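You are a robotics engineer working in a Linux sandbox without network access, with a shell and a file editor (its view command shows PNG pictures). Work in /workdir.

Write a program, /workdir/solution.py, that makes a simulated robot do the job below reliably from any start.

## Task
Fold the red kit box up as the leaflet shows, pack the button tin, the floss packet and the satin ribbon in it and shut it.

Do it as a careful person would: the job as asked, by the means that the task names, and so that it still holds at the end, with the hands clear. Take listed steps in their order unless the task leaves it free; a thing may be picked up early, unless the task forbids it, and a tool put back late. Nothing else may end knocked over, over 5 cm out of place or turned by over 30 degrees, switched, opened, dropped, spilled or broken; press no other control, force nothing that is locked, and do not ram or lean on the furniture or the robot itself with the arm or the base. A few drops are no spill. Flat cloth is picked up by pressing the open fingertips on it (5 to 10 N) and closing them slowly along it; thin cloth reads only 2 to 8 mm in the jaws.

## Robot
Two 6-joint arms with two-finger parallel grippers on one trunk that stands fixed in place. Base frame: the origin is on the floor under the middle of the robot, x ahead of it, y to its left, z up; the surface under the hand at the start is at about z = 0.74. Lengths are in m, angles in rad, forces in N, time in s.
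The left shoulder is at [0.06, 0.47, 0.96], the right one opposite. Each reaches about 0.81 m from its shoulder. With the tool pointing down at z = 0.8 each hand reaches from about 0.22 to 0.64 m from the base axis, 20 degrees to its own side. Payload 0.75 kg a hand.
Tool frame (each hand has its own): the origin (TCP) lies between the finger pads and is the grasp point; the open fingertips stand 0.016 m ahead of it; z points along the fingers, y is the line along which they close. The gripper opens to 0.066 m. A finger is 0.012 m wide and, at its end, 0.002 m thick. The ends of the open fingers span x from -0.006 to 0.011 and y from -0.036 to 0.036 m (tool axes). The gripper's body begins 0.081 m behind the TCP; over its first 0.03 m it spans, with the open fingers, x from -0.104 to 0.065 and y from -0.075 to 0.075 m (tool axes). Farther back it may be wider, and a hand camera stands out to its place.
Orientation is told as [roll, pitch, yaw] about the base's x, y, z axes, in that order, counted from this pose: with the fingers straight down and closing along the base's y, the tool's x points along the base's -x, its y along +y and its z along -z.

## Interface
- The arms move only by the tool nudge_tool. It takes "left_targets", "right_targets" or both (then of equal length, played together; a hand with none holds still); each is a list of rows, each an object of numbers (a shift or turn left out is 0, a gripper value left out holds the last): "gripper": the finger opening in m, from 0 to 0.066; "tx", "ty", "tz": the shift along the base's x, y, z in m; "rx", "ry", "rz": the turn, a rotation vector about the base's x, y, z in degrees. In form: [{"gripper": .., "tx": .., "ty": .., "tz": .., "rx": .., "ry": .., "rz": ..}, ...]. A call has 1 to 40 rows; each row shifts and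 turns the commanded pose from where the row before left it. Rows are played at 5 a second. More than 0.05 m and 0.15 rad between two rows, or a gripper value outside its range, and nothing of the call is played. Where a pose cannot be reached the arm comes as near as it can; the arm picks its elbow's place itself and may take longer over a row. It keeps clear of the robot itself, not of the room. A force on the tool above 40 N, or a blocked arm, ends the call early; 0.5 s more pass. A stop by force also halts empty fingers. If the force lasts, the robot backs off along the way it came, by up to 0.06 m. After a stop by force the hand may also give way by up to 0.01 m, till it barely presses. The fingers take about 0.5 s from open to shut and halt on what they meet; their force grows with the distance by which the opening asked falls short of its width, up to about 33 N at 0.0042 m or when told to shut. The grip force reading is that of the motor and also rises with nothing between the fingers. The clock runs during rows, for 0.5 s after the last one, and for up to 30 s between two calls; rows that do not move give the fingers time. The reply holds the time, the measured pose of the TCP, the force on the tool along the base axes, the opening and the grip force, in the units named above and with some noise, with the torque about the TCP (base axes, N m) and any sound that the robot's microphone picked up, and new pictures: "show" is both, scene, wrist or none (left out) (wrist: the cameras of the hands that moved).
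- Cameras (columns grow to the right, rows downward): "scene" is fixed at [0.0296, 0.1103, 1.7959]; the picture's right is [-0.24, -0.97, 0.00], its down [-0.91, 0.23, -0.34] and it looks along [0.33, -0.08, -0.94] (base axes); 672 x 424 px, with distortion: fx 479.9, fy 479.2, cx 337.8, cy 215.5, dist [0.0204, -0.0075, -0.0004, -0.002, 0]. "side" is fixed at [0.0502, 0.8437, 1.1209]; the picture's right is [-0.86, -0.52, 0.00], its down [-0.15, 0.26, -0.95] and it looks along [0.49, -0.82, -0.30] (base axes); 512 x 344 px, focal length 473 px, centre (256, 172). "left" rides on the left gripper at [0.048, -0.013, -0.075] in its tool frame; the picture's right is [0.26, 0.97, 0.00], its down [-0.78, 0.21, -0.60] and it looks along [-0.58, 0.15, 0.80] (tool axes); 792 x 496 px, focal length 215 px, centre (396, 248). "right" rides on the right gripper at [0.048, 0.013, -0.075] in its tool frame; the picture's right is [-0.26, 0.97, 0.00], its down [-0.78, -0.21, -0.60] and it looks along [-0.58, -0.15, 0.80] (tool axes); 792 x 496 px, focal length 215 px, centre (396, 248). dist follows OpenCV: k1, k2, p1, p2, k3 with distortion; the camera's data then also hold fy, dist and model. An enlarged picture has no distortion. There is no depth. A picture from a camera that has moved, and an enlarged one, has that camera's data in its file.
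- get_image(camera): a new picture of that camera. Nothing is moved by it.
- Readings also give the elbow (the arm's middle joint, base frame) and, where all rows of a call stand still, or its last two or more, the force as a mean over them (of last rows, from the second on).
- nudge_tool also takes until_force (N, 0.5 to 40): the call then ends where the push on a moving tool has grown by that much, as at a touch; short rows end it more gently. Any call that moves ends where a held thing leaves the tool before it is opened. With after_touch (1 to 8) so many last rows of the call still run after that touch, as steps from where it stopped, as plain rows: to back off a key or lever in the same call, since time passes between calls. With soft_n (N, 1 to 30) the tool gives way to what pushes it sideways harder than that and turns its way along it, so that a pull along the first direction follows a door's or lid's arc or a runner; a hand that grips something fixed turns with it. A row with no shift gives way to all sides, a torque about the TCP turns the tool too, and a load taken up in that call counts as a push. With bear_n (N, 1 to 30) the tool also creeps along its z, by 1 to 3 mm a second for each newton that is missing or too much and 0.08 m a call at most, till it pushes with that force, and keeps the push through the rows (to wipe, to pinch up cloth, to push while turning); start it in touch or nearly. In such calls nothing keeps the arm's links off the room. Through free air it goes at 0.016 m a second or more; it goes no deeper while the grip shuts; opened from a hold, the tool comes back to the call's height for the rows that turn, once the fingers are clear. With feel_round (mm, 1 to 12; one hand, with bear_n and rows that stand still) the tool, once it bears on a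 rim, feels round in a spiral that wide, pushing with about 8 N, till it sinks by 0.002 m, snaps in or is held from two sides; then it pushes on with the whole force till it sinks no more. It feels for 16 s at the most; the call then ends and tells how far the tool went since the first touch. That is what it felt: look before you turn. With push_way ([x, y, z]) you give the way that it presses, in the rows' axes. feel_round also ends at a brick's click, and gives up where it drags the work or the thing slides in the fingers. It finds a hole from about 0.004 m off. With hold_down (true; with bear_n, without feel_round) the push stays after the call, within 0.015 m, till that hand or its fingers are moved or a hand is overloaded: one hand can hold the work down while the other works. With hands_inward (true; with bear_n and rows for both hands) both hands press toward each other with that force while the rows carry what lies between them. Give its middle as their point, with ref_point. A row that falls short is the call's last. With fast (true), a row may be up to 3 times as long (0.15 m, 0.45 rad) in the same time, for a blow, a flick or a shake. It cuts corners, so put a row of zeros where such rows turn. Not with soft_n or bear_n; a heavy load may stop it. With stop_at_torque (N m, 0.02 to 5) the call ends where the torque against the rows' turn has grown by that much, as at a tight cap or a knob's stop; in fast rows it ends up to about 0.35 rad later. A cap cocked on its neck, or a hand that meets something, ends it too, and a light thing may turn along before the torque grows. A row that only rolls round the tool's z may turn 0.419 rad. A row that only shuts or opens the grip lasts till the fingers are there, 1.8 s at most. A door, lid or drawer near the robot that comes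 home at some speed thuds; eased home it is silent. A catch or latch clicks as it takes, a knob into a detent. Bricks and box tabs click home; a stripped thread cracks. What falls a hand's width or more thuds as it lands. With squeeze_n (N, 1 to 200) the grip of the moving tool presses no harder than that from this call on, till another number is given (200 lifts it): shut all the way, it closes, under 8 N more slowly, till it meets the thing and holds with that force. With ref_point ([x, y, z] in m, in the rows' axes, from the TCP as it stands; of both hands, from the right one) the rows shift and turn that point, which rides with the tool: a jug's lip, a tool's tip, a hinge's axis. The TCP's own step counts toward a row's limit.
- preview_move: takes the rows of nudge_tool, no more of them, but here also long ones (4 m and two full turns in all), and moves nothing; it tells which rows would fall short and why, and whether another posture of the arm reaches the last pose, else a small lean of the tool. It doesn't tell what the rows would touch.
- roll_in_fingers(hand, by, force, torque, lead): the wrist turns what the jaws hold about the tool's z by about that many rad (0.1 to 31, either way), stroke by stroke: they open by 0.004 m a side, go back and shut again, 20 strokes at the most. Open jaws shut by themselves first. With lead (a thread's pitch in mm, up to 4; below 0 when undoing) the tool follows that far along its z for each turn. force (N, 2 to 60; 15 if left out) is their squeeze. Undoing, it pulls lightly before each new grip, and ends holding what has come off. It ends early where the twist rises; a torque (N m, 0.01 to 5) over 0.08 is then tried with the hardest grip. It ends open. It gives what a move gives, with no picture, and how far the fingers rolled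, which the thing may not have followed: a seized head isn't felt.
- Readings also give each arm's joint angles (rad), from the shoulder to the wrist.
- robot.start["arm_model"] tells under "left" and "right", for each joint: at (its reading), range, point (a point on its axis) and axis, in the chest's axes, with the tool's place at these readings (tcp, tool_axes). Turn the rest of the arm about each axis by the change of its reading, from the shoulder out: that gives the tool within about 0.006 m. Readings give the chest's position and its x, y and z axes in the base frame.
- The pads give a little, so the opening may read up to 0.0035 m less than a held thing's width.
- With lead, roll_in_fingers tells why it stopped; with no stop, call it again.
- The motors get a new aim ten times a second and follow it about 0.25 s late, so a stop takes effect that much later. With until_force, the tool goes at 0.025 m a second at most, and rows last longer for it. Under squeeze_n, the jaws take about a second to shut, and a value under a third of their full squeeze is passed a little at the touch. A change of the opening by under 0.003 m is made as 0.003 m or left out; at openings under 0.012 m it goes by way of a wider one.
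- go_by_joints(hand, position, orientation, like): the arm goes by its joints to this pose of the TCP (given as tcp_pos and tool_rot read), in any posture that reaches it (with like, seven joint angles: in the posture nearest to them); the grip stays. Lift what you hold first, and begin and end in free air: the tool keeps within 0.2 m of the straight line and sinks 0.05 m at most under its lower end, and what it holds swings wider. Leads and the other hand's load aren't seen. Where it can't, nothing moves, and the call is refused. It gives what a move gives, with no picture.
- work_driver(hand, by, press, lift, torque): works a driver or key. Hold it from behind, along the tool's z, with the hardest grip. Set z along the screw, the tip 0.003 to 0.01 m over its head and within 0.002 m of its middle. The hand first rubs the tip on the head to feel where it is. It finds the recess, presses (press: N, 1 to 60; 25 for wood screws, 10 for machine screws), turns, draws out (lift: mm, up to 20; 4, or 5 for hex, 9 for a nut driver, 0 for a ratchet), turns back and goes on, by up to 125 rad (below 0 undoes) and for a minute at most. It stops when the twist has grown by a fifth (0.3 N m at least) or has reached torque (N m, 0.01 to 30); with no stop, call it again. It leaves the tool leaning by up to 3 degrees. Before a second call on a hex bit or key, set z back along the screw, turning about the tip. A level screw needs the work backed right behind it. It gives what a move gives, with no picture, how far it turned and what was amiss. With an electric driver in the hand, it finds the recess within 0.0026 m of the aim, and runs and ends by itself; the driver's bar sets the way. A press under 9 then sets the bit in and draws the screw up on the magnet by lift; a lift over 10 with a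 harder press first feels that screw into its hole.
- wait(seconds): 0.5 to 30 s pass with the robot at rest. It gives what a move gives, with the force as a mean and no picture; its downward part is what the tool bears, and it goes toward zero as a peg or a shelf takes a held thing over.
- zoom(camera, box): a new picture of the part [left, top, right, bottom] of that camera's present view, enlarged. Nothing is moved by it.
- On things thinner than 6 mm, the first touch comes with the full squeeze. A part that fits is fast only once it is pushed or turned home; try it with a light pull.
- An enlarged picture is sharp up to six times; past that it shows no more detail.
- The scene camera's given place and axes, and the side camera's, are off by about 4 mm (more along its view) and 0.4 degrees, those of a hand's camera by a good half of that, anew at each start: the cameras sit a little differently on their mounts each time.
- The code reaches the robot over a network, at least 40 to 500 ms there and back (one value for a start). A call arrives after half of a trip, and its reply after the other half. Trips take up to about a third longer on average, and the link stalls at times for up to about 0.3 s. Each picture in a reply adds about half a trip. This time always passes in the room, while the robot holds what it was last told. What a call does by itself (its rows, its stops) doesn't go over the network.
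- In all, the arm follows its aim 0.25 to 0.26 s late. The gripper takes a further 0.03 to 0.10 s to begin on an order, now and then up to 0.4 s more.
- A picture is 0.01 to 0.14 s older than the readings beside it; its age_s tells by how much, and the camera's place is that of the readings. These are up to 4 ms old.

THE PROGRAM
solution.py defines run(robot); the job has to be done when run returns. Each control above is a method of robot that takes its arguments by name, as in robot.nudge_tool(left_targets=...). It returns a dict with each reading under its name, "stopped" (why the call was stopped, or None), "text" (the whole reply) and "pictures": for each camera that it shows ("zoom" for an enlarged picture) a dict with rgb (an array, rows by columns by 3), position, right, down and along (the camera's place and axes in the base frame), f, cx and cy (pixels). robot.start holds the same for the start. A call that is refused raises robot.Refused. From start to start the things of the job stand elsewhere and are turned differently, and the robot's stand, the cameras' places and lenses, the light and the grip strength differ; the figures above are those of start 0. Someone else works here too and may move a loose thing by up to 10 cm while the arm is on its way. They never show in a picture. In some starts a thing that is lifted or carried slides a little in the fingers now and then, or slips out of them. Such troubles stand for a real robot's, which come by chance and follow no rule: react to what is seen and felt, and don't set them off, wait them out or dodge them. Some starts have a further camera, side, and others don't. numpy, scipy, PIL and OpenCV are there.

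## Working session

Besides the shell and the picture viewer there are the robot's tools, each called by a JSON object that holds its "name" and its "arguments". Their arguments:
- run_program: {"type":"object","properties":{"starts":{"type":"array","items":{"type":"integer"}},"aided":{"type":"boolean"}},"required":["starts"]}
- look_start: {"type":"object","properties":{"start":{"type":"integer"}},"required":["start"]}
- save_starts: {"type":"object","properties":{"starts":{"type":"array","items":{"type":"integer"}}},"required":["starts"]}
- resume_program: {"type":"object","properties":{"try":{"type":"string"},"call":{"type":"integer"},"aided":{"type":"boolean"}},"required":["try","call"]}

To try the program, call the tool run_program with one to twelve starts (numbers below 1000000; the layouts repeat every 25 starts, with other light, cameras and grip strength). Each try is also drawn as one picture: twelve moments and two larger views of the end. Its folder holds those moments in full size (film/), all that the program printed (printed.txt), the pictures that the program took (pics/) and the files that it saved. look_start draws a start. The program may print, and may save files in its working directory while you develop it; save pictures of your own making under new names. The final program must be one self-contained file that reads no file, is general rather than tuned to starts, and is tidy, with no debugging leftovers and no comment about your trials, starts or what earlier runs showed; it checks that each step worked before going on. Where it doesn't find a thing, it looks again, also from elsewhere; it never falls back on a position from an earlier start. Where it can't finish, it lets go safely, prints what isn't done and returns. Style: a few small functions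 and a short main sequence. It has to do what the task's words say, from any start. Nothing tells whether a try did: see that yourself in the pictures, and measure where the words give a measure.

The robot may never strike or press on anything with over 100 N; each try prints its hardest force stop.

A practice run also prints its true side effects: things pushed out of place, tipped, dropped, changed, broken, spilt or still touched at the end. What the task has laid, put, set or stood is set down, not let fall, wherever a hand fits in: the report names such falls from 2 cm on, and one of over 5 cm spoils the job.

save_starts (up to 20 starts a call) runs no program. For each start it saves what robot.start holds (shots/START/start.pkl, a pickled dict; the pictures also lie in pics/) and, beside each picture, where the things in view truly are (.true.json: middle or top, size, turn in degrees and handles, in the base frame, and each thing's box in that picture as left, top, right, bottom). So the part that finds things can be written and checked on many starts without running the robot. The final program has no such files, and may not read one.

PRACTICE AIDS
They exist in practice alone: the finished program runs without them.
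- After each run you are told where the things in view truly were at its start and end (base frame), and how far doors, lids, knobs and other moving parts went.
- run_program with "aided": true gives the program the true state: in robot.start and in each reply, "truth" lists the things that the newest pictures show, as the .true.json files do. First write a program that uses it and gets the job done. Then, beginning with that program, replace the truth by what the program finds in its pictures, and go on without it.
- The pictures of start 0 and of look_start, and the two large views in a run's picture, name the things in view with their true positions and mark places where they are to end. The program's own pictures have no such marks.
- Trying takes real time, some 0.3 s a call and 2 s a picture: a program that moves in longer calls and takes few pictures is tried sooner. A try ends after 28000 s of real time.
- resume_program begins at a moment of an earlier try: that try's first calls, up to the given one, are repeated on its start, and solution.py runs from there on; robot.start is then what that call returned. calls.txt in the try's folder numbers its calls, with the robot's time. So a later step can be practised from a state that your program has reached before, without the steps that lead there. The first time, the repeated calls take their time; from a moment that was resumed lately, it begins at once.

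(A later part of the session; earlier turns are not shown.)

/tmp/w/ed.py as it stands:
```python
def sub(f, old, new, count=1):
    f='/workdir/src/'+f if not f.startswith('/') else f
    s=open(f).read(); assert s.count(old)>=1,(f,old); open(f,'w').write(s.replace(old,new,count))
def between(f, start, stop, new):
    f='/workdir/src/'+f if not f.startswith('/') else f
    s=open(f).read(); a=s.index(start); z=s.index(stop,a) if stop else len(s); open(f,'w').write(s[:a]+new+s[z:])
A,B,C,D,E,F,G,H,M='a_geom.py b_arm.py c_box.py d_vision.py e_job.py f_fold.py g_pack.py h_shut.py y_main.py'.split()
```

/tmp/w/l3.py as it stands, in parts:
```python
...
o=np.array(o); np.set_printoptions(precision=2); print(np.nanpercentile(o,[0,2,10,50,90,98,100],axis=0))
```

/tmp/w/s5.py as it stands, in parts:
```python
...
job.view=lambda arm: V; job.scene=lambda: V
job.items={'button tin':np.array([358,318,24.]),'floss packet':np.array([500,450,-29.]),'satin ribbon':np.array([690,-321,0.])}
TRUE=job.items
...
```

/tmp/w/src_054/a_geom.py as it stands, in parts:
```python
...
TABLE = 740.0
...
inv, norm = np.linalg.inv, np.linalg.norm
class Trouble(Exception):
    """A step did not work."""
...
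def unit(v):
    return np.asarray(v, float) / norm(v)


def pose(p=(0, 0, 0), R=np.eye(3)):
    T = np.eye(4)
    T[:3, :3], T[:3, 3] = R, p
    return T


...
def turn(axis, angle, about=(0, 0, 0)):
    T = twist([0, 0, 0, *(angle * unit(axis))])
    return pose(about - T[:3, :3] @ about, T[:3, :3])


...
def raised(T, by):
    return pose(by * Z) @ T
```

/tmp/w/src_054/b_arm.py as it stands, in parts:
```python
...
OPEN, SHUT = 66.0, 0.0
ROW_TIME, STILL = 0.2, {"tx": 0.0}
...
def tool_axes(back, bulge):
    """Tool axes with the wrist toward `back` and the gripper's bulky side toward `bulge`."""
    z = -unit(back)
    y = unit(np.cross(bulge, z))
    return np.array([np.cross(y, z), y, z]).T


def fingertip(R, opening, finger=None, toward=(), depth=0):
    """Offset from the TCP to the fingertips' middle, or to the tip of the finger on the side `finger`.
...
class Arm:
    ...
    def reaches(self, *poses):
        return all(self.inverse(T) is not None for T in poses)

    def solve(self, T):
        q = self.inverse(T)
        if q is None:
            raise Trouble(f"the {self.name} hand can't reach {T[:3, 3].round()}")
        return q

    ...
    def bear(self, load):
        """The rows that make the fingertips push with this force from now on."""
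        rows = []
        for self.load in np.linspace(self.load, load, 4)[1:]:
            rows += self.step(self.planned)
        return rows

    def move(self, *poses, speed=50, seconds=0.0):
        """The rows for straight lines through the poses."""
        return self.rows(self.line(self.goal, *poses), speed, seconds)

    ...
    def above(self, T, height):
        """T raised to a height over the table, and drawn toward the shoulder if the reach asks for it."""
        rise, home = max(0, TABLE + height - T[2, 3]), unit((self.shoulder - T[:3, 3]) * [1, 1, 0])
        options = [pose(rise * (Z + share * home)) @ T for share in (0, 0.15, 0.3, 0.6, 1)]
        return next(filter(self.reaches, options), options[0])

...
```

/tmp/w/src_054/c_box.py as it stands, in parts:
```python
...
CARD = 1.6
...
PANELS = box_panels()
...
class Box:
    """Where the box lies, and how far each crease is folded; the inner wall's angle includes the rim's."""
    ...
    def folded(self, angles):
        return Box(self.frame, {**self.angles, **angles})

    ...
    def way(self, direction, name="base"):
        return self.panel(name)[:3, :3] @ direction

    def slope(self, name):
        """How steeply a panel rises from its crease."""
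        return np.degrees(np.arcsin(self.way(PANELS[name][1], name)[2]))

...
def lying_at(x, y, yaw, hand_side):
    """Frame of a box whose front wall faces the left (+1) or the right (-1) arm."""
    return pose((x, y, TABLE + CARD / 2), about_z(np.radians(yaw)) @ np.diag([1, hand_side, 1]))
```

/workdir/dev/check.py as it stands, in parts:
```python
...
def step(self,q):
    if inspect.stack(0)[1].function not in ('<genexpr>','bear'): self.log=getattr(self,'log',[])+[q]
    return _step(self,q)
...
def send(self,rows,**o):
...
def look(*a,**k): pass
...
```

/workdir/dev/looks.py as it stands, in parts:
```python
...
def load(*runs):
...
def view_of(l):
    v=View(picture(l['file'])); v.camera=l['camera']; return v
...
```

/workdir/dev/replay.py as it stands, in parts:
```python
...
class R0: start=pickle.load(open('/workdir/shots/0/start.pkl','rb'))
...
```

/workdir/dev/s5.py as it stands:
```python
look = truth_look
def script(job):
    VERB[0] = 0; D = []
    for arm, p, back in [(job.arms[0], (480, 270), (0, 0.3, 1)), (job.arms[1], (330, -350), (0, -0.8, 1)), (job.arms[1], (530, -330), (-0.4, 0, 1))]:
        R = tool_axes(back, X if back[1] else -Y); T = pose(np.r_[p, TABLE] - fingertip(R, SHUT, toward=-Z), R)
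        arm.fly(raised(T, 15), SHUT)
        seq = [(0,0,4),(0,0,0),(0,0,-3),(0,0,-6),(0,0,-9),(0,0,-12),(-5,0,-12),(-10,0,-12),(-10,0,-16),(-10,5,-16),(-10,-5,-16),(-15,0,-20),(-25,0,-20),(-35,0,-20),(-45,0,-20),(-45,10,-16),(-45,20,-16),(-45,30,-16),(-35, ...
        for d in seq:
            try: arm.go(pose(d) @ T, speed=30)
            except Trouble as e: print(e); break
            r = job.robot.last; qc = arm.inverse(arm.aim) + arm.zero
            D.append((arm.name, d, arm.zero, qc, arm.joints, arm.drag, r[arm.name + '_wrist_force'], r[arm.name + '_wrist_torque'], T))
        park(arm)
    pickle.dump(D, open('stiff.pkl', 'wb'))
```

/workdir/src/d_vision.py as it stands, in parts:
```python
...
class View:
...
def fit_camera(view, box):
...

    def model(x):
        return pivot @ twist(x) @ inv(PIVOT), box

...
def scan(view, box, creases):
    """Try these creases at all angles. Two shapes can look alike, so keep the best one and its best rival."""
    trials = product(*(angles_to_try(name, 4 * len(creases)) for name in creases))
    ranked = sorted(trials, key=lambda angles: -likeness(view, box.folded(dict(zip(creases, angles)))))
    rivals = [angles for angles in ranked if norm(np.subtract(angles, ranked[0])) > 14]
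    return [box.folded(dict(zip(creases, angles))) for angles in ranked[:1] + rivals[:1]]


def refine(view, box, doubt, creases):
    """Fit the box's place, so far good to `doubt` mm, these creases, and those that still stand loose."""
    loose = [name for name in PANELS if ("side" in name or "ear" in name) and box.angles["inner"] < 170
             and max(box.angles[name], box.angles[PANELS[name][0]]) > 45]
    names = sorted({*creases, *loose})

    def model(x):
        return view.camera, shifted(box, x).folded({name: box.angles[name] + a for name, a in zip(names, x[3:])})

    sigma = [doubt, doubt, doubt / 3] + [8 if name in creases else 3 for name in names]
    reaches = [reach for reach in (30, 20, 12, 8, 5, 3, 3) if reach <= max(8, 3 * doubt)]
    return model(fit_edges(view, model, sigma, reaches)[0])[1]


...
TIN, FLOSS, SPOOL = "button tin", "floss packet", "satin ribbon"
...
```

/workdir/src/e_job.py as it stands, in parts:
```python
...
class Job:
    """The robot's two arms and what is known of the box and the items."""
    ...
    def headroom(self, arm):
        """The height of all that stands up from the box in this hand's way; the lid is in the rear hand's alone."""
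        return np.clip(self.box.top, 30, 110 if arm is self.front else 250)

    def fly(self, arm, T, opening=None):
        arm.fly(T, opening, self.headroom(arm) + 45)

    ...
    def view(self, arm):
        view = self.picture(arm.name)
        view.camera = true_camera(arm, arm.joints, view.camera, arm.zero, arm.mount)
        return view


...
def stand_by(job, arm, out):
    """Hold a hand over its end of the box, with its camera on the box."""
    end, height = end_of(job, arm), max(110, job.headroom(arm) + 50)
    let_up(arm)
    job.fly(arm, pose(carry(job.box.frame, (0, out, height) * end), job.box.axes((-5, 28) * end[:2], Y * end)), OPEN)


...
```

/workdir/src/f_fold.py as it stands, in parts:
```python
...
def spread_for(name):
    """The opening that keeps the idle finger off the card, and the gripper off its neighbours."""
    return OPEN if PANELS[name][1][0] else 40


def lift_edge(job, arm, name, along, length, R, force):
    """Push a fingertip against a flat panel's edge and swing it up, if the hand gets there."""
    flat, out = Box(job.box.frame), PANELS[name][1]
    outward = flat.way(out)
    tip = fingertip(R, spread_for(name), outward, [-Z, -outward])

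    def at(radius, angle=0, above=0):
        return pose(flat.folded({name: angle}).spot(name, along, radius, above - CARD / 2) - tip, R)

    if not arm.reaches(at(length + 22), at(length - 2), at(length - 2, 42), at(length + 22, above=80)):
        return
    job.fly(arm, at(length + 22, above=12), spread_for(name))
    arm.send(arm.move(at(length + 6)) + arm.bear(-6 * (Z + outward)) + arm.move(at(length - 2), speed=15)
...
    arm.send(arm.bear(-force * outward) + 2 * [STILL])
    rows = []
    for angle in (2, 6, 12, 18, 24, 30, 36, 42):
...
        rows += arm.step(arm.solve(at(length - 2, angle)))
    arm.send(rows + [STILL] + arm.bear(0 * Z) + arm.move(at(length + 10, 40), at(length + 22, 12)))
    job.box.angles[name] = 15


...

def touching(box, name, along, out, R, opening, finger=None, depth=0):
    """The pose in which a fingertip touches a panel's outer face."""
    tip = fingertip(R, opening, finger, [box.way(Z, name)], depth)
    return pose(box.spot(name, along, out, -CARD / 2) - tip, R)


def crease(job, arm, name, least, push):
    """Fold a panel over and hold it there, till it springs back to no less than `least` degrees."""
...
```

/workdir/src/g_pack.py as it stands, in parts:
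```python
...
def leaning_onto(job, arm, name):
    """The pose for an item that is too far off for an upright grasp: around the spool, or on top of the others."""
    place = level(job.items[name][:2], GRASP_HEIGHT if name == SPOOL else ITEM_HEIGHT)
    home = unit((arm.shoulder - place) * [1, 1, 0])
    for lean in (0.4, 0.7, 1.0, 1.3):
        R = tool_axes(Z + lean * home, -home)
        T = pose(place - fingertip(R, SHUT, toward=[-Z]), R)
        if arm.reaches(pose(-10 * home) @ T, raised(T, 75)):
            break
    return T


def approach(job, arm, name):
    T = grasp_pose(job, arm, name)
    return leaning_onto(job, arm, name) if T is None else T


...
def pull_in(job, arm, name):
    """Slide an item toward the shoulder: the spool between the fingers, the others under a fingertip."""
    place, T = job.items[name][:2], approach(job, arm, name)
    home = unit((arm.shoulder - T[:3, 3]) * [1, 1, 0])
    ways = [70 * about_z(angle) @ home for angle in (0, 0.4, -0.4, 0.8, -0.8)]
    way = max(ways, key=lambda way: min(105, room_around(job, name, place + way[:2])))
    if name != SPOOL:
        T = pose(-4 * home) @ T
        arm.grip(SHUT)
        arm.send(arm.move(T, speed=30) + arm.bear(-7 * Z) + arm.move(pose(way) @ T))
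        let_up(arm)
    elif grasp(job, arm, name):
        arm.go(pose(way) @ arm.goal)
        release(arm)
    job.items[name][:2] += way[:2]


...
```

```bash
cd /workdir && python3 - <<'E'
exec(open('/workdir/dev/looks.py').read())
st=pickle.load(open('/workdir/shots/0/start.pkl','rb'))
am=st['arm_model']['left']; print([(j['range']) for j in (am['joints'] if 'joints' in am else am) if isinstance(j,dict)] or am)
L=[l for l in load('056','055') if l['creases']==('front',) and l['true'][1]['inner']<170 or (l['creases']==() and 60<l['true'][1]['inner']<170 and l['true'][1]['front']>30)]
for l in L[:30]:
    v=view_of(l); t=Box(*l['true']); o=[]
    s=max((refine(v,s,l['doubt'],l['creases']) for s in scan(v,Box(*l['belief']),l['creases'])),key=partial(likeness,v))
    for b in (s,refine(v,s,4,('front','inner')),refine(v,s,4,('front','inner','rim')),refine(v,s.folded({'rim':.45*s.angles['inner']}),4,('front','inner'))):
        o.append(f"y{b.frame[1,3]-t.frame[1,3]:+.1f} f{b.angles['front']:.0f} r{b.angles['rim']:.0f} i{b.angles['inner']:.0f}")
    print(l['run'][4:],l['n'],f"true f{t.angles['front']:.0f} r{t.angles['rim']:.0f} i{t.angles['inner']:.0f}",*o,sep=' | ')
E
```

```text
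{'at': [0.4002, 0.33126, 0.0, 1.41773, 0.00122, 1.41389, 0.39636], 'range': [[-3.05433, 3.05433], [-1.81514, 1.22173], [0.0, 0.0], [0.03491, 3.10669], [-3.05433, 3.05433], [-1.8326, 2.19911], [-3.05433, 3.05433]], 'point': [[0.06, 0.47, -0.048], [0.06, 0.47, 0.0], [0.06, 0.47, 0.0], [0.2017, 0.4101, 0.2643], [0.383, 0.3334, 0.2289], [0.4736, 0.295, 0.2112], [0.4715, 0.2958, 0.1064]], 'axis': [[0.0, 0.0, -1.0], [0.3896, 0.921, 0.0], [0.0, 0.0, 0.0], [0.3896, 0.921, 0.0], [-0.9064, 0.3834, 0.1772], [0.3894, 0.9211, -0.0012], [0.02, -0.0072, 0.9998]], 'slides': [False, False, False, False, False, False, False], 'tcp': [0.4697, 0.2965, 0.0115], 'tool_axes': [[-0.9998, 0.0028, 0.0193], [0.0029, 1.0, 0.0071], [-0.0192, 0.0072, -0.9998]]}
start25 | 158 | true f0 r1 i75 | y-0.3 f-0 r0 i76 | y-0.2 f-2 r0 i78 | y-0.2 f-2 r-2 i78 | y+0.4 f-5 r34 i80
start25 | 163 | true f20 r2 i76 | y-1.1 f20 r0 i76 | y-1.5 f19 r0 i77 | y-1.5 f19 r-0 i77 | y-0.8 f16 r34 i80
start25 | 169 | true f48 r1 i72 | y-2.2 f45 r0 i76 | y-1.2 f47 r0 i74 | y-1.2 f47 r-3 i74 | y-0.8 f45 r34 i75
start26 | 210 | true f0 r62 i71 | y-0.8 f-0 r0 i74 | y-0.9 f5 r0 i67 | y-0.9 f5 r9 i68 | y-0.7 f2 r33 i71
start26 | 215 | true f20 r62 i71 | y-0.6 f27 r0 i74 | y-3.9 f22 r0 i69 | y-3.9 f22 r-0 i69 | y+2.1 f28 r33 i77
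start26 | 221 | true f45 r57 i66 | y-4.5 f42 r0 i74 | y-2.7 f45 r0 i70 | y-2.3 f45 r-3 i69 | y-2.1 f42 r33 i72
start26 | 243 | true f49 r61 i106 | y-8.4 f42 r0 i74 | y-8.0 f42 r0 i90 | y-8.3 f42 r-6 i92 | y-7.0 f40 r33 i91
start27 | 220 | true f0 r59 i75 | y-1.5 f0 r0 i78 | y-1.6 f1 r0 i76 | y-1.6 f1 r6 i76 | y-1.2 f-1 r35 i77
start27 | 225 | true f22 r56 i70 | y-2.7 f27 r0 i78 | y-4.2 f24 r0 i69 | y-4.2 f24 r1 i69 | y-3.3 f22 r35 i71
start27 | 231 | true f48 r51 i66 | y-5.2 f45 r0 i78 | y-3.3 f48 r0 i70 | y-3.3 f48 r-3 i70 | y-3.0 f45 r35 i71
start29 | 239 | true f0 r61 i73 | y-0.0 f-0 r0 i76 | y-0.2 f6 r0 i69 | y-0.2 f5 r8 i69 | y+0.0 f2 r34 i72
start29 | 244 | true f20 r60 i72 | y-4.3 f19 r0 i76 | y-2.3 f23 r0 i70 | y-2.3 f23 r1 i70 | y-1.7 f20 r34 i73
start29 | 250 | true f49 r53 i64 | y-6.0 f43 r0 i76 | y-2.1 f48 r0 i68 | y-2.2 f48 r-3 i68 | y-1.2 f47 r34 i68
start30 | 182 | true f0 r66 i75 | y-0.2 f-0 r0 i79 | y-0.1 f1 r0 i77 | y-0.1 f2 r5 i77 | y-0.2 f2 r36 i76
start30 | 187 | true f19 r64 i72 | y+0.1 f25 r0 i79 | y+2.4 f22 r0 i69 | y+2.4 f22 r1 i70 | y-2.2 f25 r36 i84
start30 | 193 | true f46 r59 i67 | y+3.0 f45 r0 i79 | y+1.1 f47 r0 i72 | y+1.1 f47 r-3 i71 | y+0.8 f45 r36 i72
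start31 | 165 | true f0 r63 i74 | y-0.1 f-0 r0 i77 | y+0.1 f6 r0 i71 | y+0.1 f5 r8 i71 | y-0.1 f2 r35 i74
start31 | 170 | true f20 r63 i74 | y+4.8 f19 r0 i77 | y+2.3 f23 r0 i71 | y+2.3 f23 r1 i71 | y+1.5 f21 r35 i73
start31 | 176 | true f50 r54 i64 | y+7.2 f43 r0 i77 | y+1.9 f50 r0 i68 | y+1.9 f50 r-3 i68 | y+1.4 f48 r35 i68
start31 | 197 | true f51 r62 i73 | y+8.4 f43 r0 i77 | y+5.6 f47 r0 i77 | y+5.6 f47 r-4 i76 | y+0.2 f51 r35 i80
start32 | 143 | true f0 r65 i74 | y-0.9 f-0 r0 i77 | y-1.0 f2 r0 i74 | y-1.0 f2 r7 i74 | y-0.7 f-0 r34 i76
start32 | 148 | true f20 r64 i72 | y-2.8 f23 r0 i77 | y-4.2 f21 r0 i71 | y-4.2 f21 r0 i71 | y-3.5 f18 r34 i74
start32 | 154 | true f49 r56 i64 | y-5.1 f45 r0 i77 | y-2.9 f48 r0 i69 | y-2.8 f48 r-2 i69 | y-2.7 f46 r34 i70
start34 | 150 | true f0 r64 i75 | y+0.6 f0 r0 i78 | y+1.0 f4 r0 i73 | y+1.0 f4 r11 i73 | y+0.4 f1 r35 i76
start34 | 155 | true f19 r63 i74 | y+2.9 f22 r0 i78 | y+2.8 f22 r0 i72 | y+2.7 f22 r1 i72 | y+1.8 f20 r35 i74
start34 | 161 | true f48 r55 i65 | y+6.5 f43 r0 i78 | y+3.5 f47 r0 i72 | y+3.5 f47 r-3 i72 | y+2.3 f46 r35 i72
start7 | 173 | true f0 r68 i76 | y-0.9 f-0 r0 i79 | y-1.0 f0 r0 i79 | y-1.0 f1 r5 i78 | y-0.9 f1 r36 i77
start7 | 178 | true f18 r67 i75 | y-1.6 f25 r0 i79 | y-3.9 f21 r0 i73 | y-3.9 f21 r0 i73 | y-3.1 f18 r36 i76
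start7 | 184 | true f48 r59 i66 | y-4.4 f45 r0 i79 | y-1.4 f49 r0 i71 | y-1.4 f49 r-2 i70 | y-1.2 f46 r36 i72
start10 | 156 | true f0 r61 i73 | y-0.4 f0 r0 i76 | y-1.0 f5 r0 i70 | y-1.0 f4 r8 i71 | y-0.4 f2 r34 i73
```

```bash
cd /workdir && python3 - <<'E'
exec(open('/workdir/dev/replay.py').read())
arm=Job(R0).arms[0]; home=unit([-680,173,0]); lat=np.cross(Z,home)
for side in (0,0.3):
  for h in (4,18):
    o=[]
    for r in range(600,790,10):
        place=np.r_[arm.shoulder[:2]-r*home[:2],TABLE+h]; ok=[]
        for lean in np.arange(.2,3,.05):
            R=tool_axes(Z+lean*home+side*lat,-home); T=pose(place-fingertip(R,SHUT,toward=[-Z]),R)
            if arm.reaches(T,raised(T,28),raised(T,70)): ok.append(lean)
        o.append(f'{r}:{ok[0]:.2f}-{ok[-1]:.2f}({len(ok)})' if ok else f'{r}:-')
    print(side,h,*o)
E
```

```text
0 4 600:0.20-0.65(10) 610:0.20-0.70(11) 620:0.20-0.70(11) 630:0.20-0.75(12) 640:0.25-0.75(11) 650:0.30-0.80(11) 660:0.35-0.80(10) 670:0.40-0.85(10) 680:0.50-0.90(9) 690:0.55-0.95(9) 700:0.65-0.95(7) 710:0.75-1.00(6) 720:0.85-1.10(6) 730:1.05-1.15(3) 740:- 750:- 760:- 770:- 780:-
0 18 600:0.20-0.65(10) 610:0.20-0.70(11) 620:0.20-0.70(11) 630:0.20-0.75(12) 640:0.25-0.80(12) 650:0.30-0.80(11) 660:0.35-0.85(11) 670:0.40-0.90(11) 680:0.45-0.90(10) 690:0.55-0.95(9) 700:0.60-1.00(9) 710:0.70-1.05(8) 720:0.80-1.10(7) 730:0.95-1.15(5) 740:1.15-1.20(2) 750:- 760:- 770:- 780:-
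0.3 4 600:0.20-1.95(36) 610:0.20-2.00(37) 620:0.20-2.05(38) 630:0.25-2.10(38) 640:0.30-2.15(37) 650:0.35-2.20(35) 660:0.40-2.25(32) 670:0.45-2.35(31) 680:0.55-2.40(28) 690:0.60-2.50(27) 700:0.70-2.60(26) 710:0.80-2.70(24) 720:0.95-2.80(20) 730:1.20-2.95(17) 740:- 750:- 760:- 770:- 780:-
0.3 18 600:0.20-2.00(37) 610:0.20-2.05(38) 620:0.20-2.10(39) 630:0.20-2.15(39) 640:0.25-2.20(37) 650:0.30-2.25(35) 660:0.40-2.30(31) 670:0.45-2.40(30) 680:0.50-2.45(29) 690:0.60-2.55(27) 700:0.65-2.65(26) 710:0.75-2.75(24) 720:0.90-2.85(21) 730:1.05-2.95(18) 740:1.30-2.95(9) 750:- 760:- 770:- 780:-
```

```bash
cd /workdir && cat > /tmp/w/e1.py <<'E'
exec(open('/tmp/w/ed.py').read())
between(G,'    for lean in (0.4, 0.7, 1.0, 1.3):','def approach(','''    for short, lean in product((0, 6, 12), np.arange(0.4, 1.3, 0.05)):
        R = tool_axes(Z + lean * home, -home)
        T = pose(place + short * home - fingertip(R, SHUT, toward=[-Z]), R)
        if arm.reaches(pose(-7 * home) @ T, T, raised(T, 75)):
            return T
    raise Trouble(f"the {name} is out of reach")


''')
sub(G,'''    if name != SPOOL:
        T = pose(-4 * home) @ T
''','''    while not arm.reaches(pose(way) @ T, raised(pose(way) @ T, 30)) and norm(way) > 5:
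        way *= 0.8
    if name != SPOOL:
        T = pose(-4 * home) @ T
''')
between(F,'def lift_edge(','def touching(','''def at_edge(job, name, along, R, radius, angle=0, above=0):
    """The pose with a fingertip on the level of a panel's outer face, at this distance from its crease."""
    flat = Box(job.box.frame)
    outward = flat.way(PANELS[name][1])
    spot = flat.folded({name: angle}).spot(name, along, radius, above - CARD / 2)
    return pose(spot - fingertip(R, spread_for(name), outward, [-Z, -outward]), R)


def lift_edge(job, arm, name, at, length, force):
    """Push a fingertip against a flat panel's edge and swing it up."""
    flat, out = Box(job.box.frame), PANELS[name][1]
    outward = flat.way(out)
    job.fly(arm, at(length + 22, above=12), spread_for(name))
    arm.send(arm.move(at(length + 6)) + arm.bear(-6 * (Z + outward)) + arm.move(at(length - 2), speed=15)
             + arm.bear(-6 * Z - (force + 2) * outward) + 2 * [STILL])
    arm.send(arm.bear(-force * outward) + 2 * [STILL])
    rows = []
    for angle in (2, 6, 12, 18, 24, 30, 36, 42):
        arm.load = -force * flat.folded({name: angle / 2}).way(out, name)
        rows += arm.step(arm.solve(at(length - 2, angle)))
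    arm.send(rows + [STILL] + arm.bear(0 * Z) + arm.move(at(length + 10, 40), at(length + 22, 12)))
    job.box.angles[name] = 15


def set_ajar(job, arm, name, along, length, R):
    """Lift a panel by its edge till a finger fits under it; try harder, and at a slant, where the finger slips."""
    slanted = turn(np.cross(Z, job.box.way(PANELS[name][1])), 12)[:3, :3] @ R
    for force, axes in [(10, R), (15, R), (15, slanted)] * 3:
        if job.box.slope(name) > 6:
            return
        at = partial(at_edge, job, name, along, axes)
        if axes is R or arm.reaches(at(length + 24), at(length - 4, 42), arm.above(at(length + 24), job.headroom(arm) + 45)):
            lift_edge(job, arm, name, at, length, force)
            look(job, arm, name)
    if job.box.slope(name) <= 6:
        raise Trouble(f"the {name} doesn't come up")


''')
between(D,'    loose = [name for name in PANELS','    def model(x):\n        return view.camera, shifted','''    loose = [name for name in PANELS if ("side" in name or "ear" in name or name in ("front", "inner"))
             and box.angles["inner"] < 170 and max(box.angles[name], box.angles[PANELS[name][0]]) > 35]
    names = sorted({*creases, *loose})

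''')
sub(D,'[8 if name in creases else 3 for name in names]','[8 if name in (*creases, "inner") else 3 for name in names]')
sub('/tmp/w/s5.py',"np.array([690,-321,0.])","np.array([770,-321,0.])")
E
python3 /tmp/w/e1.py; grep -n '"ear" in name' src/*.py; cat > /tmp/w/s6.py <<'E'
QUIET[0]=True
for DX,DY in ((0,0),(14,0),(-14,0),(0,14),(0,-14),(10,10),(10,-10),(-10,10),(-10,-10)):
  o=[]
  for name,place,arm,along,length,lean,bulge in (('near side',(447,0),job.front,12,52,(-12,22),Y),('far side',(375,45),job.front,12,52,(12,22),Y),('inner',(391,-25),job.front,0,50,(22,17),X),('front',(391,-25),job.front,0,58,(0,15),X),
      ('far wing',(390,130),job.rear,-255,44.7,(12,-24),-Y),('near wing',(430,170),job.rear,-255,44.7,(-12,-12),-Y),('flap',(430,170),job.rear,0,44.8,(16,-5),X)):
    job.box=Box(lying_at(place[0]+DX,(place[1]+DY)*SIDE,0,SIDE)); cnt=[0]; _le=lift_edge
    def le(job,arm,name,*a):
        _le(job,arm,name,*a); cnt[0]+=1; job.box.angles[name]=0
    lift_edge=le; stand_by(job,arm,170 if arm is job.front else 360)
    try: set_ajar(job,arm,name,along,length,job.box.axes(lean,bulge))
    except Trouble as e: o.append(f"{name}:{cnt[0]}"+('' if 'come up' in str(e) else ' '+str(e)[-18:]))
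    lift_edge=_le
  print(DX,DY,*o,sep=' | ')
E
python3 dev/check.py 1 /tmp/w/s6.py; python3 dev/check.py -1 /tmp/w/s6.py
```

```text
src/d_vision.py:194:    low = -60 if "ear" in name.split() else 0
src/d_vision.py:208:    loose = [name for name in PANELS if ("side" in name or "ear" in name or name in ("front", "inner"))
0 | 0 | near side:6 | far side:6 | inner:9 | front:9 | far wing:9 | near wing:6 | flap:9
14 | 0 | near side:6 | far side:0 h [515.  65. 775.] | inner:9 | front:9 | far wing:6 | near wing:6 | flap:9
-14 | 0 | near side:6 | far side:6 | inner:9 | front:9 | far wing:9 | near wing:6 | flap:9
0 | 14 | near side:6 | far side:6 | inner:9 | front:9 | far wing:6 | near wing:6 | flap:9
0 | -14 | near side:6 | far side:6 | inner:9 | front:9 | far wing:9 | near wing:6 | flap:9
10 | 10 | near side:6 | far side:6 | inner:9 | front:9 | far wing:6 | near wing:6 | flap:9
10 | -10 | near side:6 | far side:0 h [511.  55. 786.] | inner:9 | front:9 | far wing:6 | near wing:6 | flap:9
-10 | 10 | near side:6 | far side:6 | inner:9 | front:9 | far wing:9 | near wing:6 | flap:9
-10 | -10 | near side:6 | far side:6 | inner:9 | front:9 | far wing:9 | near wing:6 | flap:9
clock 6515
0 | 0 | near side:6 | far side:6 | inner:9 | front:9 | far wing:9 | near wing:6 | flap:9
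14 | 0 | near side:6 | far side:0 h [515. -65. 775.] | inner:9 | front:9 | far wing:6 | near wing:6 | flap:9
-14 | 0 | near side:6 | far side:6 | inner:9 | front:9 | far wing:9 | near wing:6 | flap:9
0 | 14 | near side:6 | far side:6 | inner:9 | front:9 | far wing:6 | near wing:6 | flap:9
0 | -14 | near side:6 | far side:6 | inner:9 | front:9 | far wing:9 | near wing:6 | flap:9
10 | 10 | near side:6 | far side:6 | inner:9 | front:9 | far wing:6 | near wing:6 | flap:9
10 | -10 | near side:6 | far side:0 h [511. -55. 786.] | inner:9 | front:9 | far wing:6 | near wing:6 | flap:9
-10 | 10 | near side:6 | far side:6 | inner:9 | front:9 | far wing:9 | near wing:6 | flap:9
-10 | -10 | near side:6 | far side:6 | inner:9 | front:9 | far wing:9 | near wing:6 | flap:9
clock 6515
```

```bash
cd /workdir; ls; ls runs | tail -5; wc -l src/*.py; cat src/y_main.py
```

```text
dev
pics
runs
shots
solution.py
src
start0
056_start31
056_start32
056_start33
056_start34
056_start7
   60 src/a_geom.py
  197 src/b_arm.py
   97 src/c_box.py
  325 src/d_vision.py
  161 src/e_job.py
  381 src/f_fold.py
  209 src/g_pack.py
   86 src/h_shut.py
   88 src/y_main.py
 1604 total


# ----------------------------------------------------------- the whole job

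# Each step, with the place of the base (x, and y toward the front wall) at which the hands can do it.
STEPS = [
    ("find the blank", None, calibrate),
    ("fold the near side", (447, 0), partial(fold_side, end="near")),
    ("fold the far side", (375, 45), partial(fold_side, end="far")),
    ("turn the front ears in", (375, 45), fold_front_ears),
    ("crease the inner wall", (391, -25), crease_inner_wall),
    ("crease the front wall", (391, -25), crease_front_wall),
    ("lock the front wall", (391, -25), lock_front_wall),
    ("turn the far back ear in", (391, -25), partial(fold_back_ear, end="far")),
    ("turn the near back ear in", (420, 0), partial(fold_back_ear, end="near")),
    ("fold the far wing", (390, 130), partial(fold_wing, end="far")),
    ("fold the near wing", (430, 170), partial(fold_wing, end="near")),
    ("fold the lid's flap", (430, 170), fold_lid_flap),
    ("fold the back wall", (392, 0), fold_back_wall),
    *(("pack the " + name, None, partial(pack, name=name)) for name in ITEMS),
    ("shut the box", None, shut),
]


def bring(job, x, y):
    """See to it that the items are out of the way and the box lies at this place."""
    target, ends = lying_at(x, y * job.side, 0, job.side), [(0, 80, 0), (0, -220, 0)]
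    for attempt in range(4):
        clear_table(job)
        if norm(carry(target, ends) - carry(job.box.frame, ends), axis=1).max() < 14:
            return
        slide(job, target)
    raise Trouble("the box doesn't slide")


def let_go(job):
    """Put back what a hand carries, and take both hands away."""
    for arm in sorted(job.arms, key=lambda arm: norm(arm.load)):
        if arm.taken_at is not None and arm.opening > 20:
            job.fly(arm, arm.taken_at)
            release(arm)
        arm.taken_at = None
        let_up(arm)
        arm.grip(min(OPEN, arm.opening + 12))
        back = pose(-25 * arm.goal[:3, 2]) @ arm.goal
        if arm.reaches(back):
            arm.go(back)
        park(arm)
        arm.take_up_slack(1)


def start_afresh(job):
    let_go(job)
    if job.calibrated:
        try:
            survey(job, job.front, doubt=8)
        except Trouble:
            lids = [(34, 0), (84, 57), (90, 90)] if job.box.angles["back"] > 10 else [(0, 0)]
            shapes = [job.box.folded({"back": back, "lid": lid}) for back, lid in lids]
            job.box = search(job, "the box", lambda view: find_box(view, shapes))
            survey(job, job.front, doubt=12)


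def persist(job, place, step):
    """Do a step; where it goes wrong, let go, look afresh and try again. False if it never works."""
    for attempt in range(5):
        try:
            if attempt:
                start_afresh(job)
            if place:
                bring(job, *place)
            step(job)
            return True
        except (Trouble, job.robot.Refused) as trouble:
            print("Trouble:", trouble)
    return False


def run(robot):
    job = Job(robot)
    for number, (_, place, step) in enumerate(STEPS):
        if not persist(job, place, step):
            print("Not done:", ", ".join(title for title, _, _ in STEPS[number:]))
            break
    else:
        print("The box is folded, packed and shut.")
    with suppress(Trouble, robot.Refused):
        let_go(job)
```

```bash
cd /workdir; cat src/a_geom.py src/b_arm.py src/c_box.py
```

```text
"""Fold the red kit box, pack the tin, the floss and the ribbon, and shut it.

Lengths are in mm and angles in degrees, except joint angles (rad).
"""
from contextlib import suppress
from functools import partial
from itertools import product

import cv2
import numpy as np
from scipy.optimize import least_squares
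from scipy.spatial.transform import Rotation

TABLE = 740.0
X, Y, Z = np.eye(3)
inv, norm = np.linalg.inv, np.linalg.norm


class Trouble(Exception):
    """A step did not work."""


# ---------------------------------------------------------------- geometry

def unit(v):
    return np.asarray(v, float) / norm(v)


def pose(p=(0, 0, 0), R=np.eye(3)):
    T = np.eye(4)
    T[:3, :3], T[:3, 3] = R, p
    return T


def carry(T, points):
    return np.asarray(points) @ T[:3, :3].T + T[:3, 3]


def twist(x):
    """Pose from a shift and a rotation vector in degrees."""
    return pose(x[:3], cv2.Rodrigues(np.radians(np.asarray(x[3:6], float)))[0])


def turn(axis, angle, about=(0, 0, 0)):
    T = twist([0, 0, 0, *(angle * unit(axis))])
    return pose(about - T[:3, :3] @ about, T[:3, :3])


def rotation_between(A, B):
    return np.degrees(Rotation.from_matrix(B[:3, :3] @ A[:3, :3].T).as_rotvec())


def blend(A, B, share):
    R = twist([0, 0, 0, *(share * rotation_between(A, B))])[:3, :3] @ A[:3, :3]
    return pose(A[:3, 3] + share * (B[:3, 3] - A[:3, 3]), R)


def raised(T, by):
    return pose(by * Z) @ T


# -------------------------------------------------------------------- arms

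UPPER_ARM, ELBOW_BEND, FOREARM, HAND = np.hypot(300, 60), np.arctan2(60, 300), 300.0, 200.0
JOINT_LOW = np.array([-3.0, -1.7, 0.3, -2.8, 0.25, -2.95])
JOINT_HIGH = np.array([3.0, 1.19, 3.0, 2.8, 2.1, 2.95])
JOINT_LAG = np.array([6, 11, 7.5, 3, 2.5, 5]) * 1e-3
JOINT_STIFFNESS = np.array([85, 240, 240, 60, 125, 40]) * 1e3
OPEN, SHUT = 66.0, 0.0
ROW_TIME, STILL = 0.2, {"tx": 0.0}


def about_y(a):
    return np.array([[np.cos(a), 0, np.sin(a)], [0, 1, 0], [-np.sin(a), 0, np.cos(a)]])


def about_z(a):
    return np.array([[np.cos(a), -np.sin(a), 0], [np.sin(a), np.cos(a), 0], [0, 0, 1]])


def tool_axes(back, bulge):
    """Tool axes with the wrist toward `back` and the gripper's bulky side toward `bulge`."""
    z = -unit(back)
    y = unit(np.cross(bulge, z))
    return np.array([np.cross(y, z), y, z]).T


def fingertip(R, opening, finger=None, toward=(), depth=0):
    """Offset from the TCP to the fingertips' middle, or to the tip of the finger on the side `finger`.

    For each direction in `toward`, it is moved out to the surface of the fingers' last `depth` mm.
    """
    sides = (1, -1) if finger is None else (np.sign(R[:, 1] @ finger),)
    corners = np.array([R @ [x, side * (opening / 2 + y), 16 - d] for d in (0, depth) for side in sides
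                        for x in (-3.5 - 0.4 * d, 7.5 + 0.25 * d) for y in (-0.35 + 0.1 * d, 1.15 + 0.45 * d)])
    middle = corners[:len(corners) // 2].mean(axis=0)
    return middle + sum((way * max((corners - middle) @ way) for way in toward), np.zeros(3))


class Arm:
    """One arm: its kinematics, its calibration and the moves that it makes."""

    def __init__(self, robot, name):
        self.robot, self.name = robot, name
        self.side = 1 if name == "left" else -1
        self.shoulder = np.array([60.0, 470.0 * self.side, 960.0])
        self.zero, self.mount = np.zeros(6), np.eye(4)
        self.drag, self.load = np.array([0, 1.0, 0, 0, 0, 0]), np.zeros(3)
        self.taken_at, self.clicks = None, 0
        self.take_readings(robot.start)
        self.planned = self.joints
        self.aim = self.forward(self.command(self.planned))

    def take_readings(self, reply):
        a, s = reply[self.name + "_joint angles"], self.side
        self.joints = np.array([-s * a[0], a[1], a[3], -s * a[4], a[5], -s * a[6]])
        self.opening = 1000 * reply[self.name + "_gripper_width"]

    def forward(self, q):
        forearm = about_z(q[0]) @ about_y(q[1] + q[2])
        R = forearm @ about_z(q[3]) @ about_y(q[4]) @ about_z(q[5])
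        elbow = self.shoulder + about_z(q[0]) @ about_y(q[1] + ELBOW_BEND)[:, 2] * UPPER_ARM
        return pose(elbow + forearm[:, 2] * FOREARM + R[:, 2] * HAND, R)

    def inverse(self, T):
        """The joint readings that put the tool at T, or None if it is out of reach."""
        w = T[:3, 3] - T[:3, 2] * HAND - self.shoulder
        d = norm(w)
        if not 100 < d < UPPER_ARM + FOREARM:
            return None
        lift = np.arccos((UPPER_ARM ** 2 + d ** 2 - FOREARM ** 2) / (2 * UPPER_ARM * d))
        elbow = np.arccos((UPPER_ARM ** 2 + FOREARM ** 2 - d ** 2) / (2 * UPPER_ARM * FOREARM))
        q = [np.arctan2(w[1], w[0]), np.arccos(w[2] / d) - lift - ELBOW_BEND, np.pi - elbow + ELBOW_BEND]
        M = (about_z(q[0]) @ about_y(q[1] + q[2])).T @ T[:3, :3]
        q += [np.arctan2(M[1, 2], M[0, 2]), np.arccos(np.clip(M[2, 2], -1, 1)), np.arctan2(M[2, 1], -M[2, 0])]
        q = np.array(q) - self.zero
        return q if np.all((JOINT_LOW < q) & (q < JOINT_HIGH)) else None

    def reaches(self, *poses):
        return all(self.inverse(T) is not None for T in poses)

    def solve(self, T):
        q = self.inverse(T)
        if q is None:
            raise Trouble(f"the {self.name} hand can't reach {T[:3, 3].round()}")
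        return q

    @property
    def goal(self):
        return self.forward(self.planned + self.zero)

    @property
    def tool(self):
        return self.forward(self.joints + self.zero)

    def command(self, q):
        """The joint command that, with sag, friction and the load, brings the joints to q."""
        T = self.forward(q)
        out = T[:2, 2] @ [np.cos(q[0]), np.sin(q[0])]
        upper, fore = np.sin(q[1] + ELBOW_BEND), np.sin(q[1] + q[2])
        sag = [0, 5.2 * upper + 24.5 * fore + 6.1 * out, 2.9 * fore + 1.3 * out, 0, 4.8 * out, 0]
        levers = np.array([carry(self.forward(q + dq) - T, 16 * Z) for dq in 1e-4 * np.eye(6)]) / 1e-4
        return q - 1e-3 * np.array(sag) + JOINT_LAG * self.drag + levers @ self.load / JOINT_STIFFNESS

    def line(self, start, *poses):
        """Joint path along straight lines from `start` through the poses."""
        path = []
        for A, B in zip((start, *poses), poses):
            steps = 1 + int(max(norm(B[:3, 3] - A[:3, 3]) / 6, norm(rotation_between(A, B)) / 3))
            path += [self.solve(blend(A, B, (k + 1) / steps)) for k in range(steps)]
        return path

    def rows(self, path, speeds, seconds=0.0):
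        """Rows that follow a joint path with a gentle start and end."""
        path = np.array([self.planned, *path])
        tools = [self.forward(q) for q in path]
        shift = norm(np.diff([T[:3, 3] for T in tools], axis=0), axis=1) / speeds
        swing = np.array([norm(rotation_between(A, B)) for A, B in zip(tools, tools[1:])]) / 30
        spin = abs(np.diff(path, axis=0)).max(axis=1) / 0.7
        clock = np.r_[0, np.cumsum(np.max([shift, swing, spin], axis=0) + 1e-9)]
        count = int(np.ceil(max(clock[-1], seconds) / ROW_TIME)) + 2
        k = np.arange(count)
        pace = np.cumsum(np.minimum(1, np.minimum((k + 1) / 2, (count - k) / 4)))
        times = pace / pace[-1] * clock[-1]
        return sum((self.step(np.array([np.interp(t, clock, joint) for joint in path.T])) for t in times), [])

    def step(self, q):
        """The rows that aim the joints at q."""
        self.drag = np.clip(self.drag + (q - self.planned) / 0.005, -1, 1)
        T = self.forward(self.command(q))
        step = np.r_[(T[:3, 3] - self.aim[:3, 3]) / 1000, rotation_between(self.aim, T)]
        parts = 1 + int(max(norm(step[:3]) / 0.049, norm(step[3:]) / 8.5))
        self.planned, self.aim = q, T
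        return [dict(zip(("tx", "ty", "tz", "rx", "ry", "rz"), (step / parts).tolist()))] * parts

    def bear(self, load):
        """The rows that make the fingertips push with this force from now on."""
        rows = []
        for self.load in np.linspace(self.load, load, 4)[1:]:
            rows += self.step(self.planned)
        return rows

    def move(self, *poses, speed=50, seconds=0.0):
        """The rows for straight lines through the poses."""
        return self.rows(self.line(self.goal, *poses), speed, seconds)

    def send(self, rows, **options):
        play({self: rows}, **options)

    def go(self, *poses, speed=50):
        self.send(self.move(*poses, speed=speed))

    def above(self, T, height):
        """T raised to a height over the table, and drawn toward the shoulder if the reach asks for it."""
        rise, home = max(0, TABLE + height - T[2, 3]), unit((self.shoulder - T[:3, 3]) * [1, 1, 0])
        options = [pose(rise * (Z + share * home)) @ T for share in (0, 0.15, 0.3, 0.6, 1)]
        return next(filter(self.reaches, options), options[0])

    def fly(self, T, opening=None, height=90):
        """Up, over through free air, and down to T."""
        above = self.above(T, height)
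        up = self.line(self.goal, self.above(self.goal, height))
        over = list(np.linspace(up[-1], self.solve(above), 30)[1:])
        down = self.line(above, T)
        rows = self.rows(up + over + down, np.repeat([120, 200, 120], [len(up), len(over), len(down)]))
        if opening is not None:
            clear = min(len(rows) - 1, 2 + len(up) // 4)
            rows[clear] = dict(rows[clear], gripper=opening / 1000)
        self.send(rows)
        self.take_up_slack(0.3)

    def take_up_slack(self, share):
        """In free air: put this share of the joints' error down to a drift of the command."""
        self.aim = self.forward(self.command(self.planned) + share * (self.joints - self.planned))

    def grip(self, opening, squeeze=200):
        """Set the fingers, and return the opening that they came to."""
        self.send([{"gripper": opening / 1000}, STILL], squeeze_n=squeeze)
        return self.opening


def play(plans, **options):
    """Play each arm's rows, all at the same time."""
    count = max(map(len, plans.values()))
    for k in range(0, count, 40):
        targets = {arm.name + "_targets": (rows + [STILL] * count)[k:min(count, k + 40)] for arm, rows in plans.items()}
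        first = next(iter(plans))
        reply = first.robot.nudge_tool(**targets, **options)
        first.clicks += str(reply.get("heard")).count("click")
        stop = reply["stopped"] or next((text for key, text in reply.items() if "out of reach" in key), None)
        for arm in plans:
            arm.take_readings(reply)
            if stop:
                arm.planned, arm.drag, arm.load = arm.joints, np.zeros(6), np.zeros(3)
                arm.aim = arm.forward(arm.joints)
        if stop:
            raise Trouble(stop)

# ----------------------------------------------------------------- the box
# Box axes: x toward the far side, y toward the front wall, z up, origin in the
# middle of the base. With the lid on the left, that frame is a mirror image.

CARD = 1.6
ENDS = {"far": 1, "near": -1}


def mirrored(outline):
    return [(-x, y) for x, y in reversed(outline)]


def both_halves(outline):
    return outline + mirrored(outline)


def box_panels():
    """name: (parent, direction away from the crease, place of the crease, flat outline)"""
    panels = {
        "base": (None, Y, 0, both_halves([(81, -84.6), (81, 84.6)])),
        "front": ("base", Y, 84.6, both_halves([(81.7, 84.6), (81.7, 136.6)])),
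        "rim": ("front", Y, 136.6, both_halves([(78.5, 136.6), (78.5, 141.5)])),
        "inner": ("rim", Y, 141.5, both_halves([(78.5, 141.5), (75.4, 191.5), (62.4, 191.5),
                                                (59.8, 193.6), (29, 193.6), (26.5, 191.5)])),
        "back": ("base", -Y, 84.6, both_halves([(80.8, -136.4), (80.8, -84.6)])),
        "lid": ("back", -Y, 136.4, both_halves([(77.6, -298.5), (77.6, -136.4)])),
        "flap": ("lid", -Y, 298.5, both_halves([(61.3, -343.3), (73.5, -298.5)])),
    }
    side = [(81, -82.2), (133, -82.2), (133, 82.2), (81, 82.2)]
    front_ear = [(131.3, 82.2), (131.3, 122.5), (121, 141.8), (83.4, 141.8), (83.4, 82.2)]
    back_ear = [(83.5, -82.2), (83.5, -138.9), (121.4, -138.9), (131.3, -119.5), (131.3, -82.2)]
    wing = [(77.6, -294.3), (122.3, -276.3), (122.3, -190.7), (113.3, -173.2), (104, -158.9),
            (95, -149.2), (85.5, -143), (77.6, -141.5)]
    for end, out, shape in (("far", X, list), ("near", -X, mirrored)):
        panels[end + " side"] = ("base", out, 81, shape(side))
        panels[end + " front ear"] = (end + " side", Y, 82.2, shape(front_ear))
        panels[end + " back ear"] = (end + " side", -Y, 82.2, shape(back_ear))
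        panels[end + " wing"] = ("lid", out, 77.6, shape(wing))
    return panels


PANELS = box_panels()
SLOT = [(26.3, 78), (26.3, 82), (63.3, 82), (63.3, 78)]
SLOTS = [SLOT, mirrored(SLOT)]


class Box:
    """Where the box lies, and how far each crease is folded; the inner wall's angle includes the rim's."""

    def __init__(self, frame, angles=None):
        self.frame = frame
        self.angles = dict(angles or dict.fromkeys(PANELS, 0.0))

    @property
    def yaw(self):
        return np.degrees(np.arctan2(self.frame[1, 0], self.frame[0, 0]))

    def folded(self, angles):
        return Box(self.frame, {**self.angles, **angles})

    def panel(self, name):
        """The transform from the flat blank to where this panel is now."""
        parent, out, crease, _ = PANELS[name]
        if parent is None:
            return self.frame
        angle = self.angles[name] - (self.angles["rim"] if name == "inner" else 0)
        return self.panel(parent) @ turn(np.cross(out, Z), angle, out * crease)

    def spot(self, name, along, out, above=0.0):
        """A place on a panel: along its crease, out from it, and above its inner face's plane."""
        _, direction, crease, _ = PANELS[name]
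        sideways = abs(np.cross(direction, Z))
        return carry(self.panel(name), sideways * along + direction * (crease + out) + Z * above)

    def way(self, direction, name="base"):
        return self.panel(name)[:3, :3] @ direction

    def slope(self, name):
        """How steeply a panel rises from its crease."""
        return np.degrees(np.arcsin(self.way(PANELS[name][1], name)[2]))

    @property
    def top(self):
        """The height of the highest corner over the table."""
        return max(carry(self.panel(name), np.pad(panel[3], ((0, 0), (0, 1))))[:, 2].max()
                   for name, panel in PANELS.items()) - TABLE

    def axes(self, lean, bulge):
        """Tool axes with the wrist leaning by so many degrees toward the box's x and y."""
        return tool_axes(self.way([*np.tan(np.radians(lean)), 1]), self.way(bulge))


def lying_at(x, y, yaw, hand_side):
    """Frame of a box whose front wall faces the left (+1) or the right (-1) arm."""
    return pose((x, y, TABLE + CARD / 2), about_z(np.radians(yaw)) @ np.diag([1, hand_side, 1]))
```

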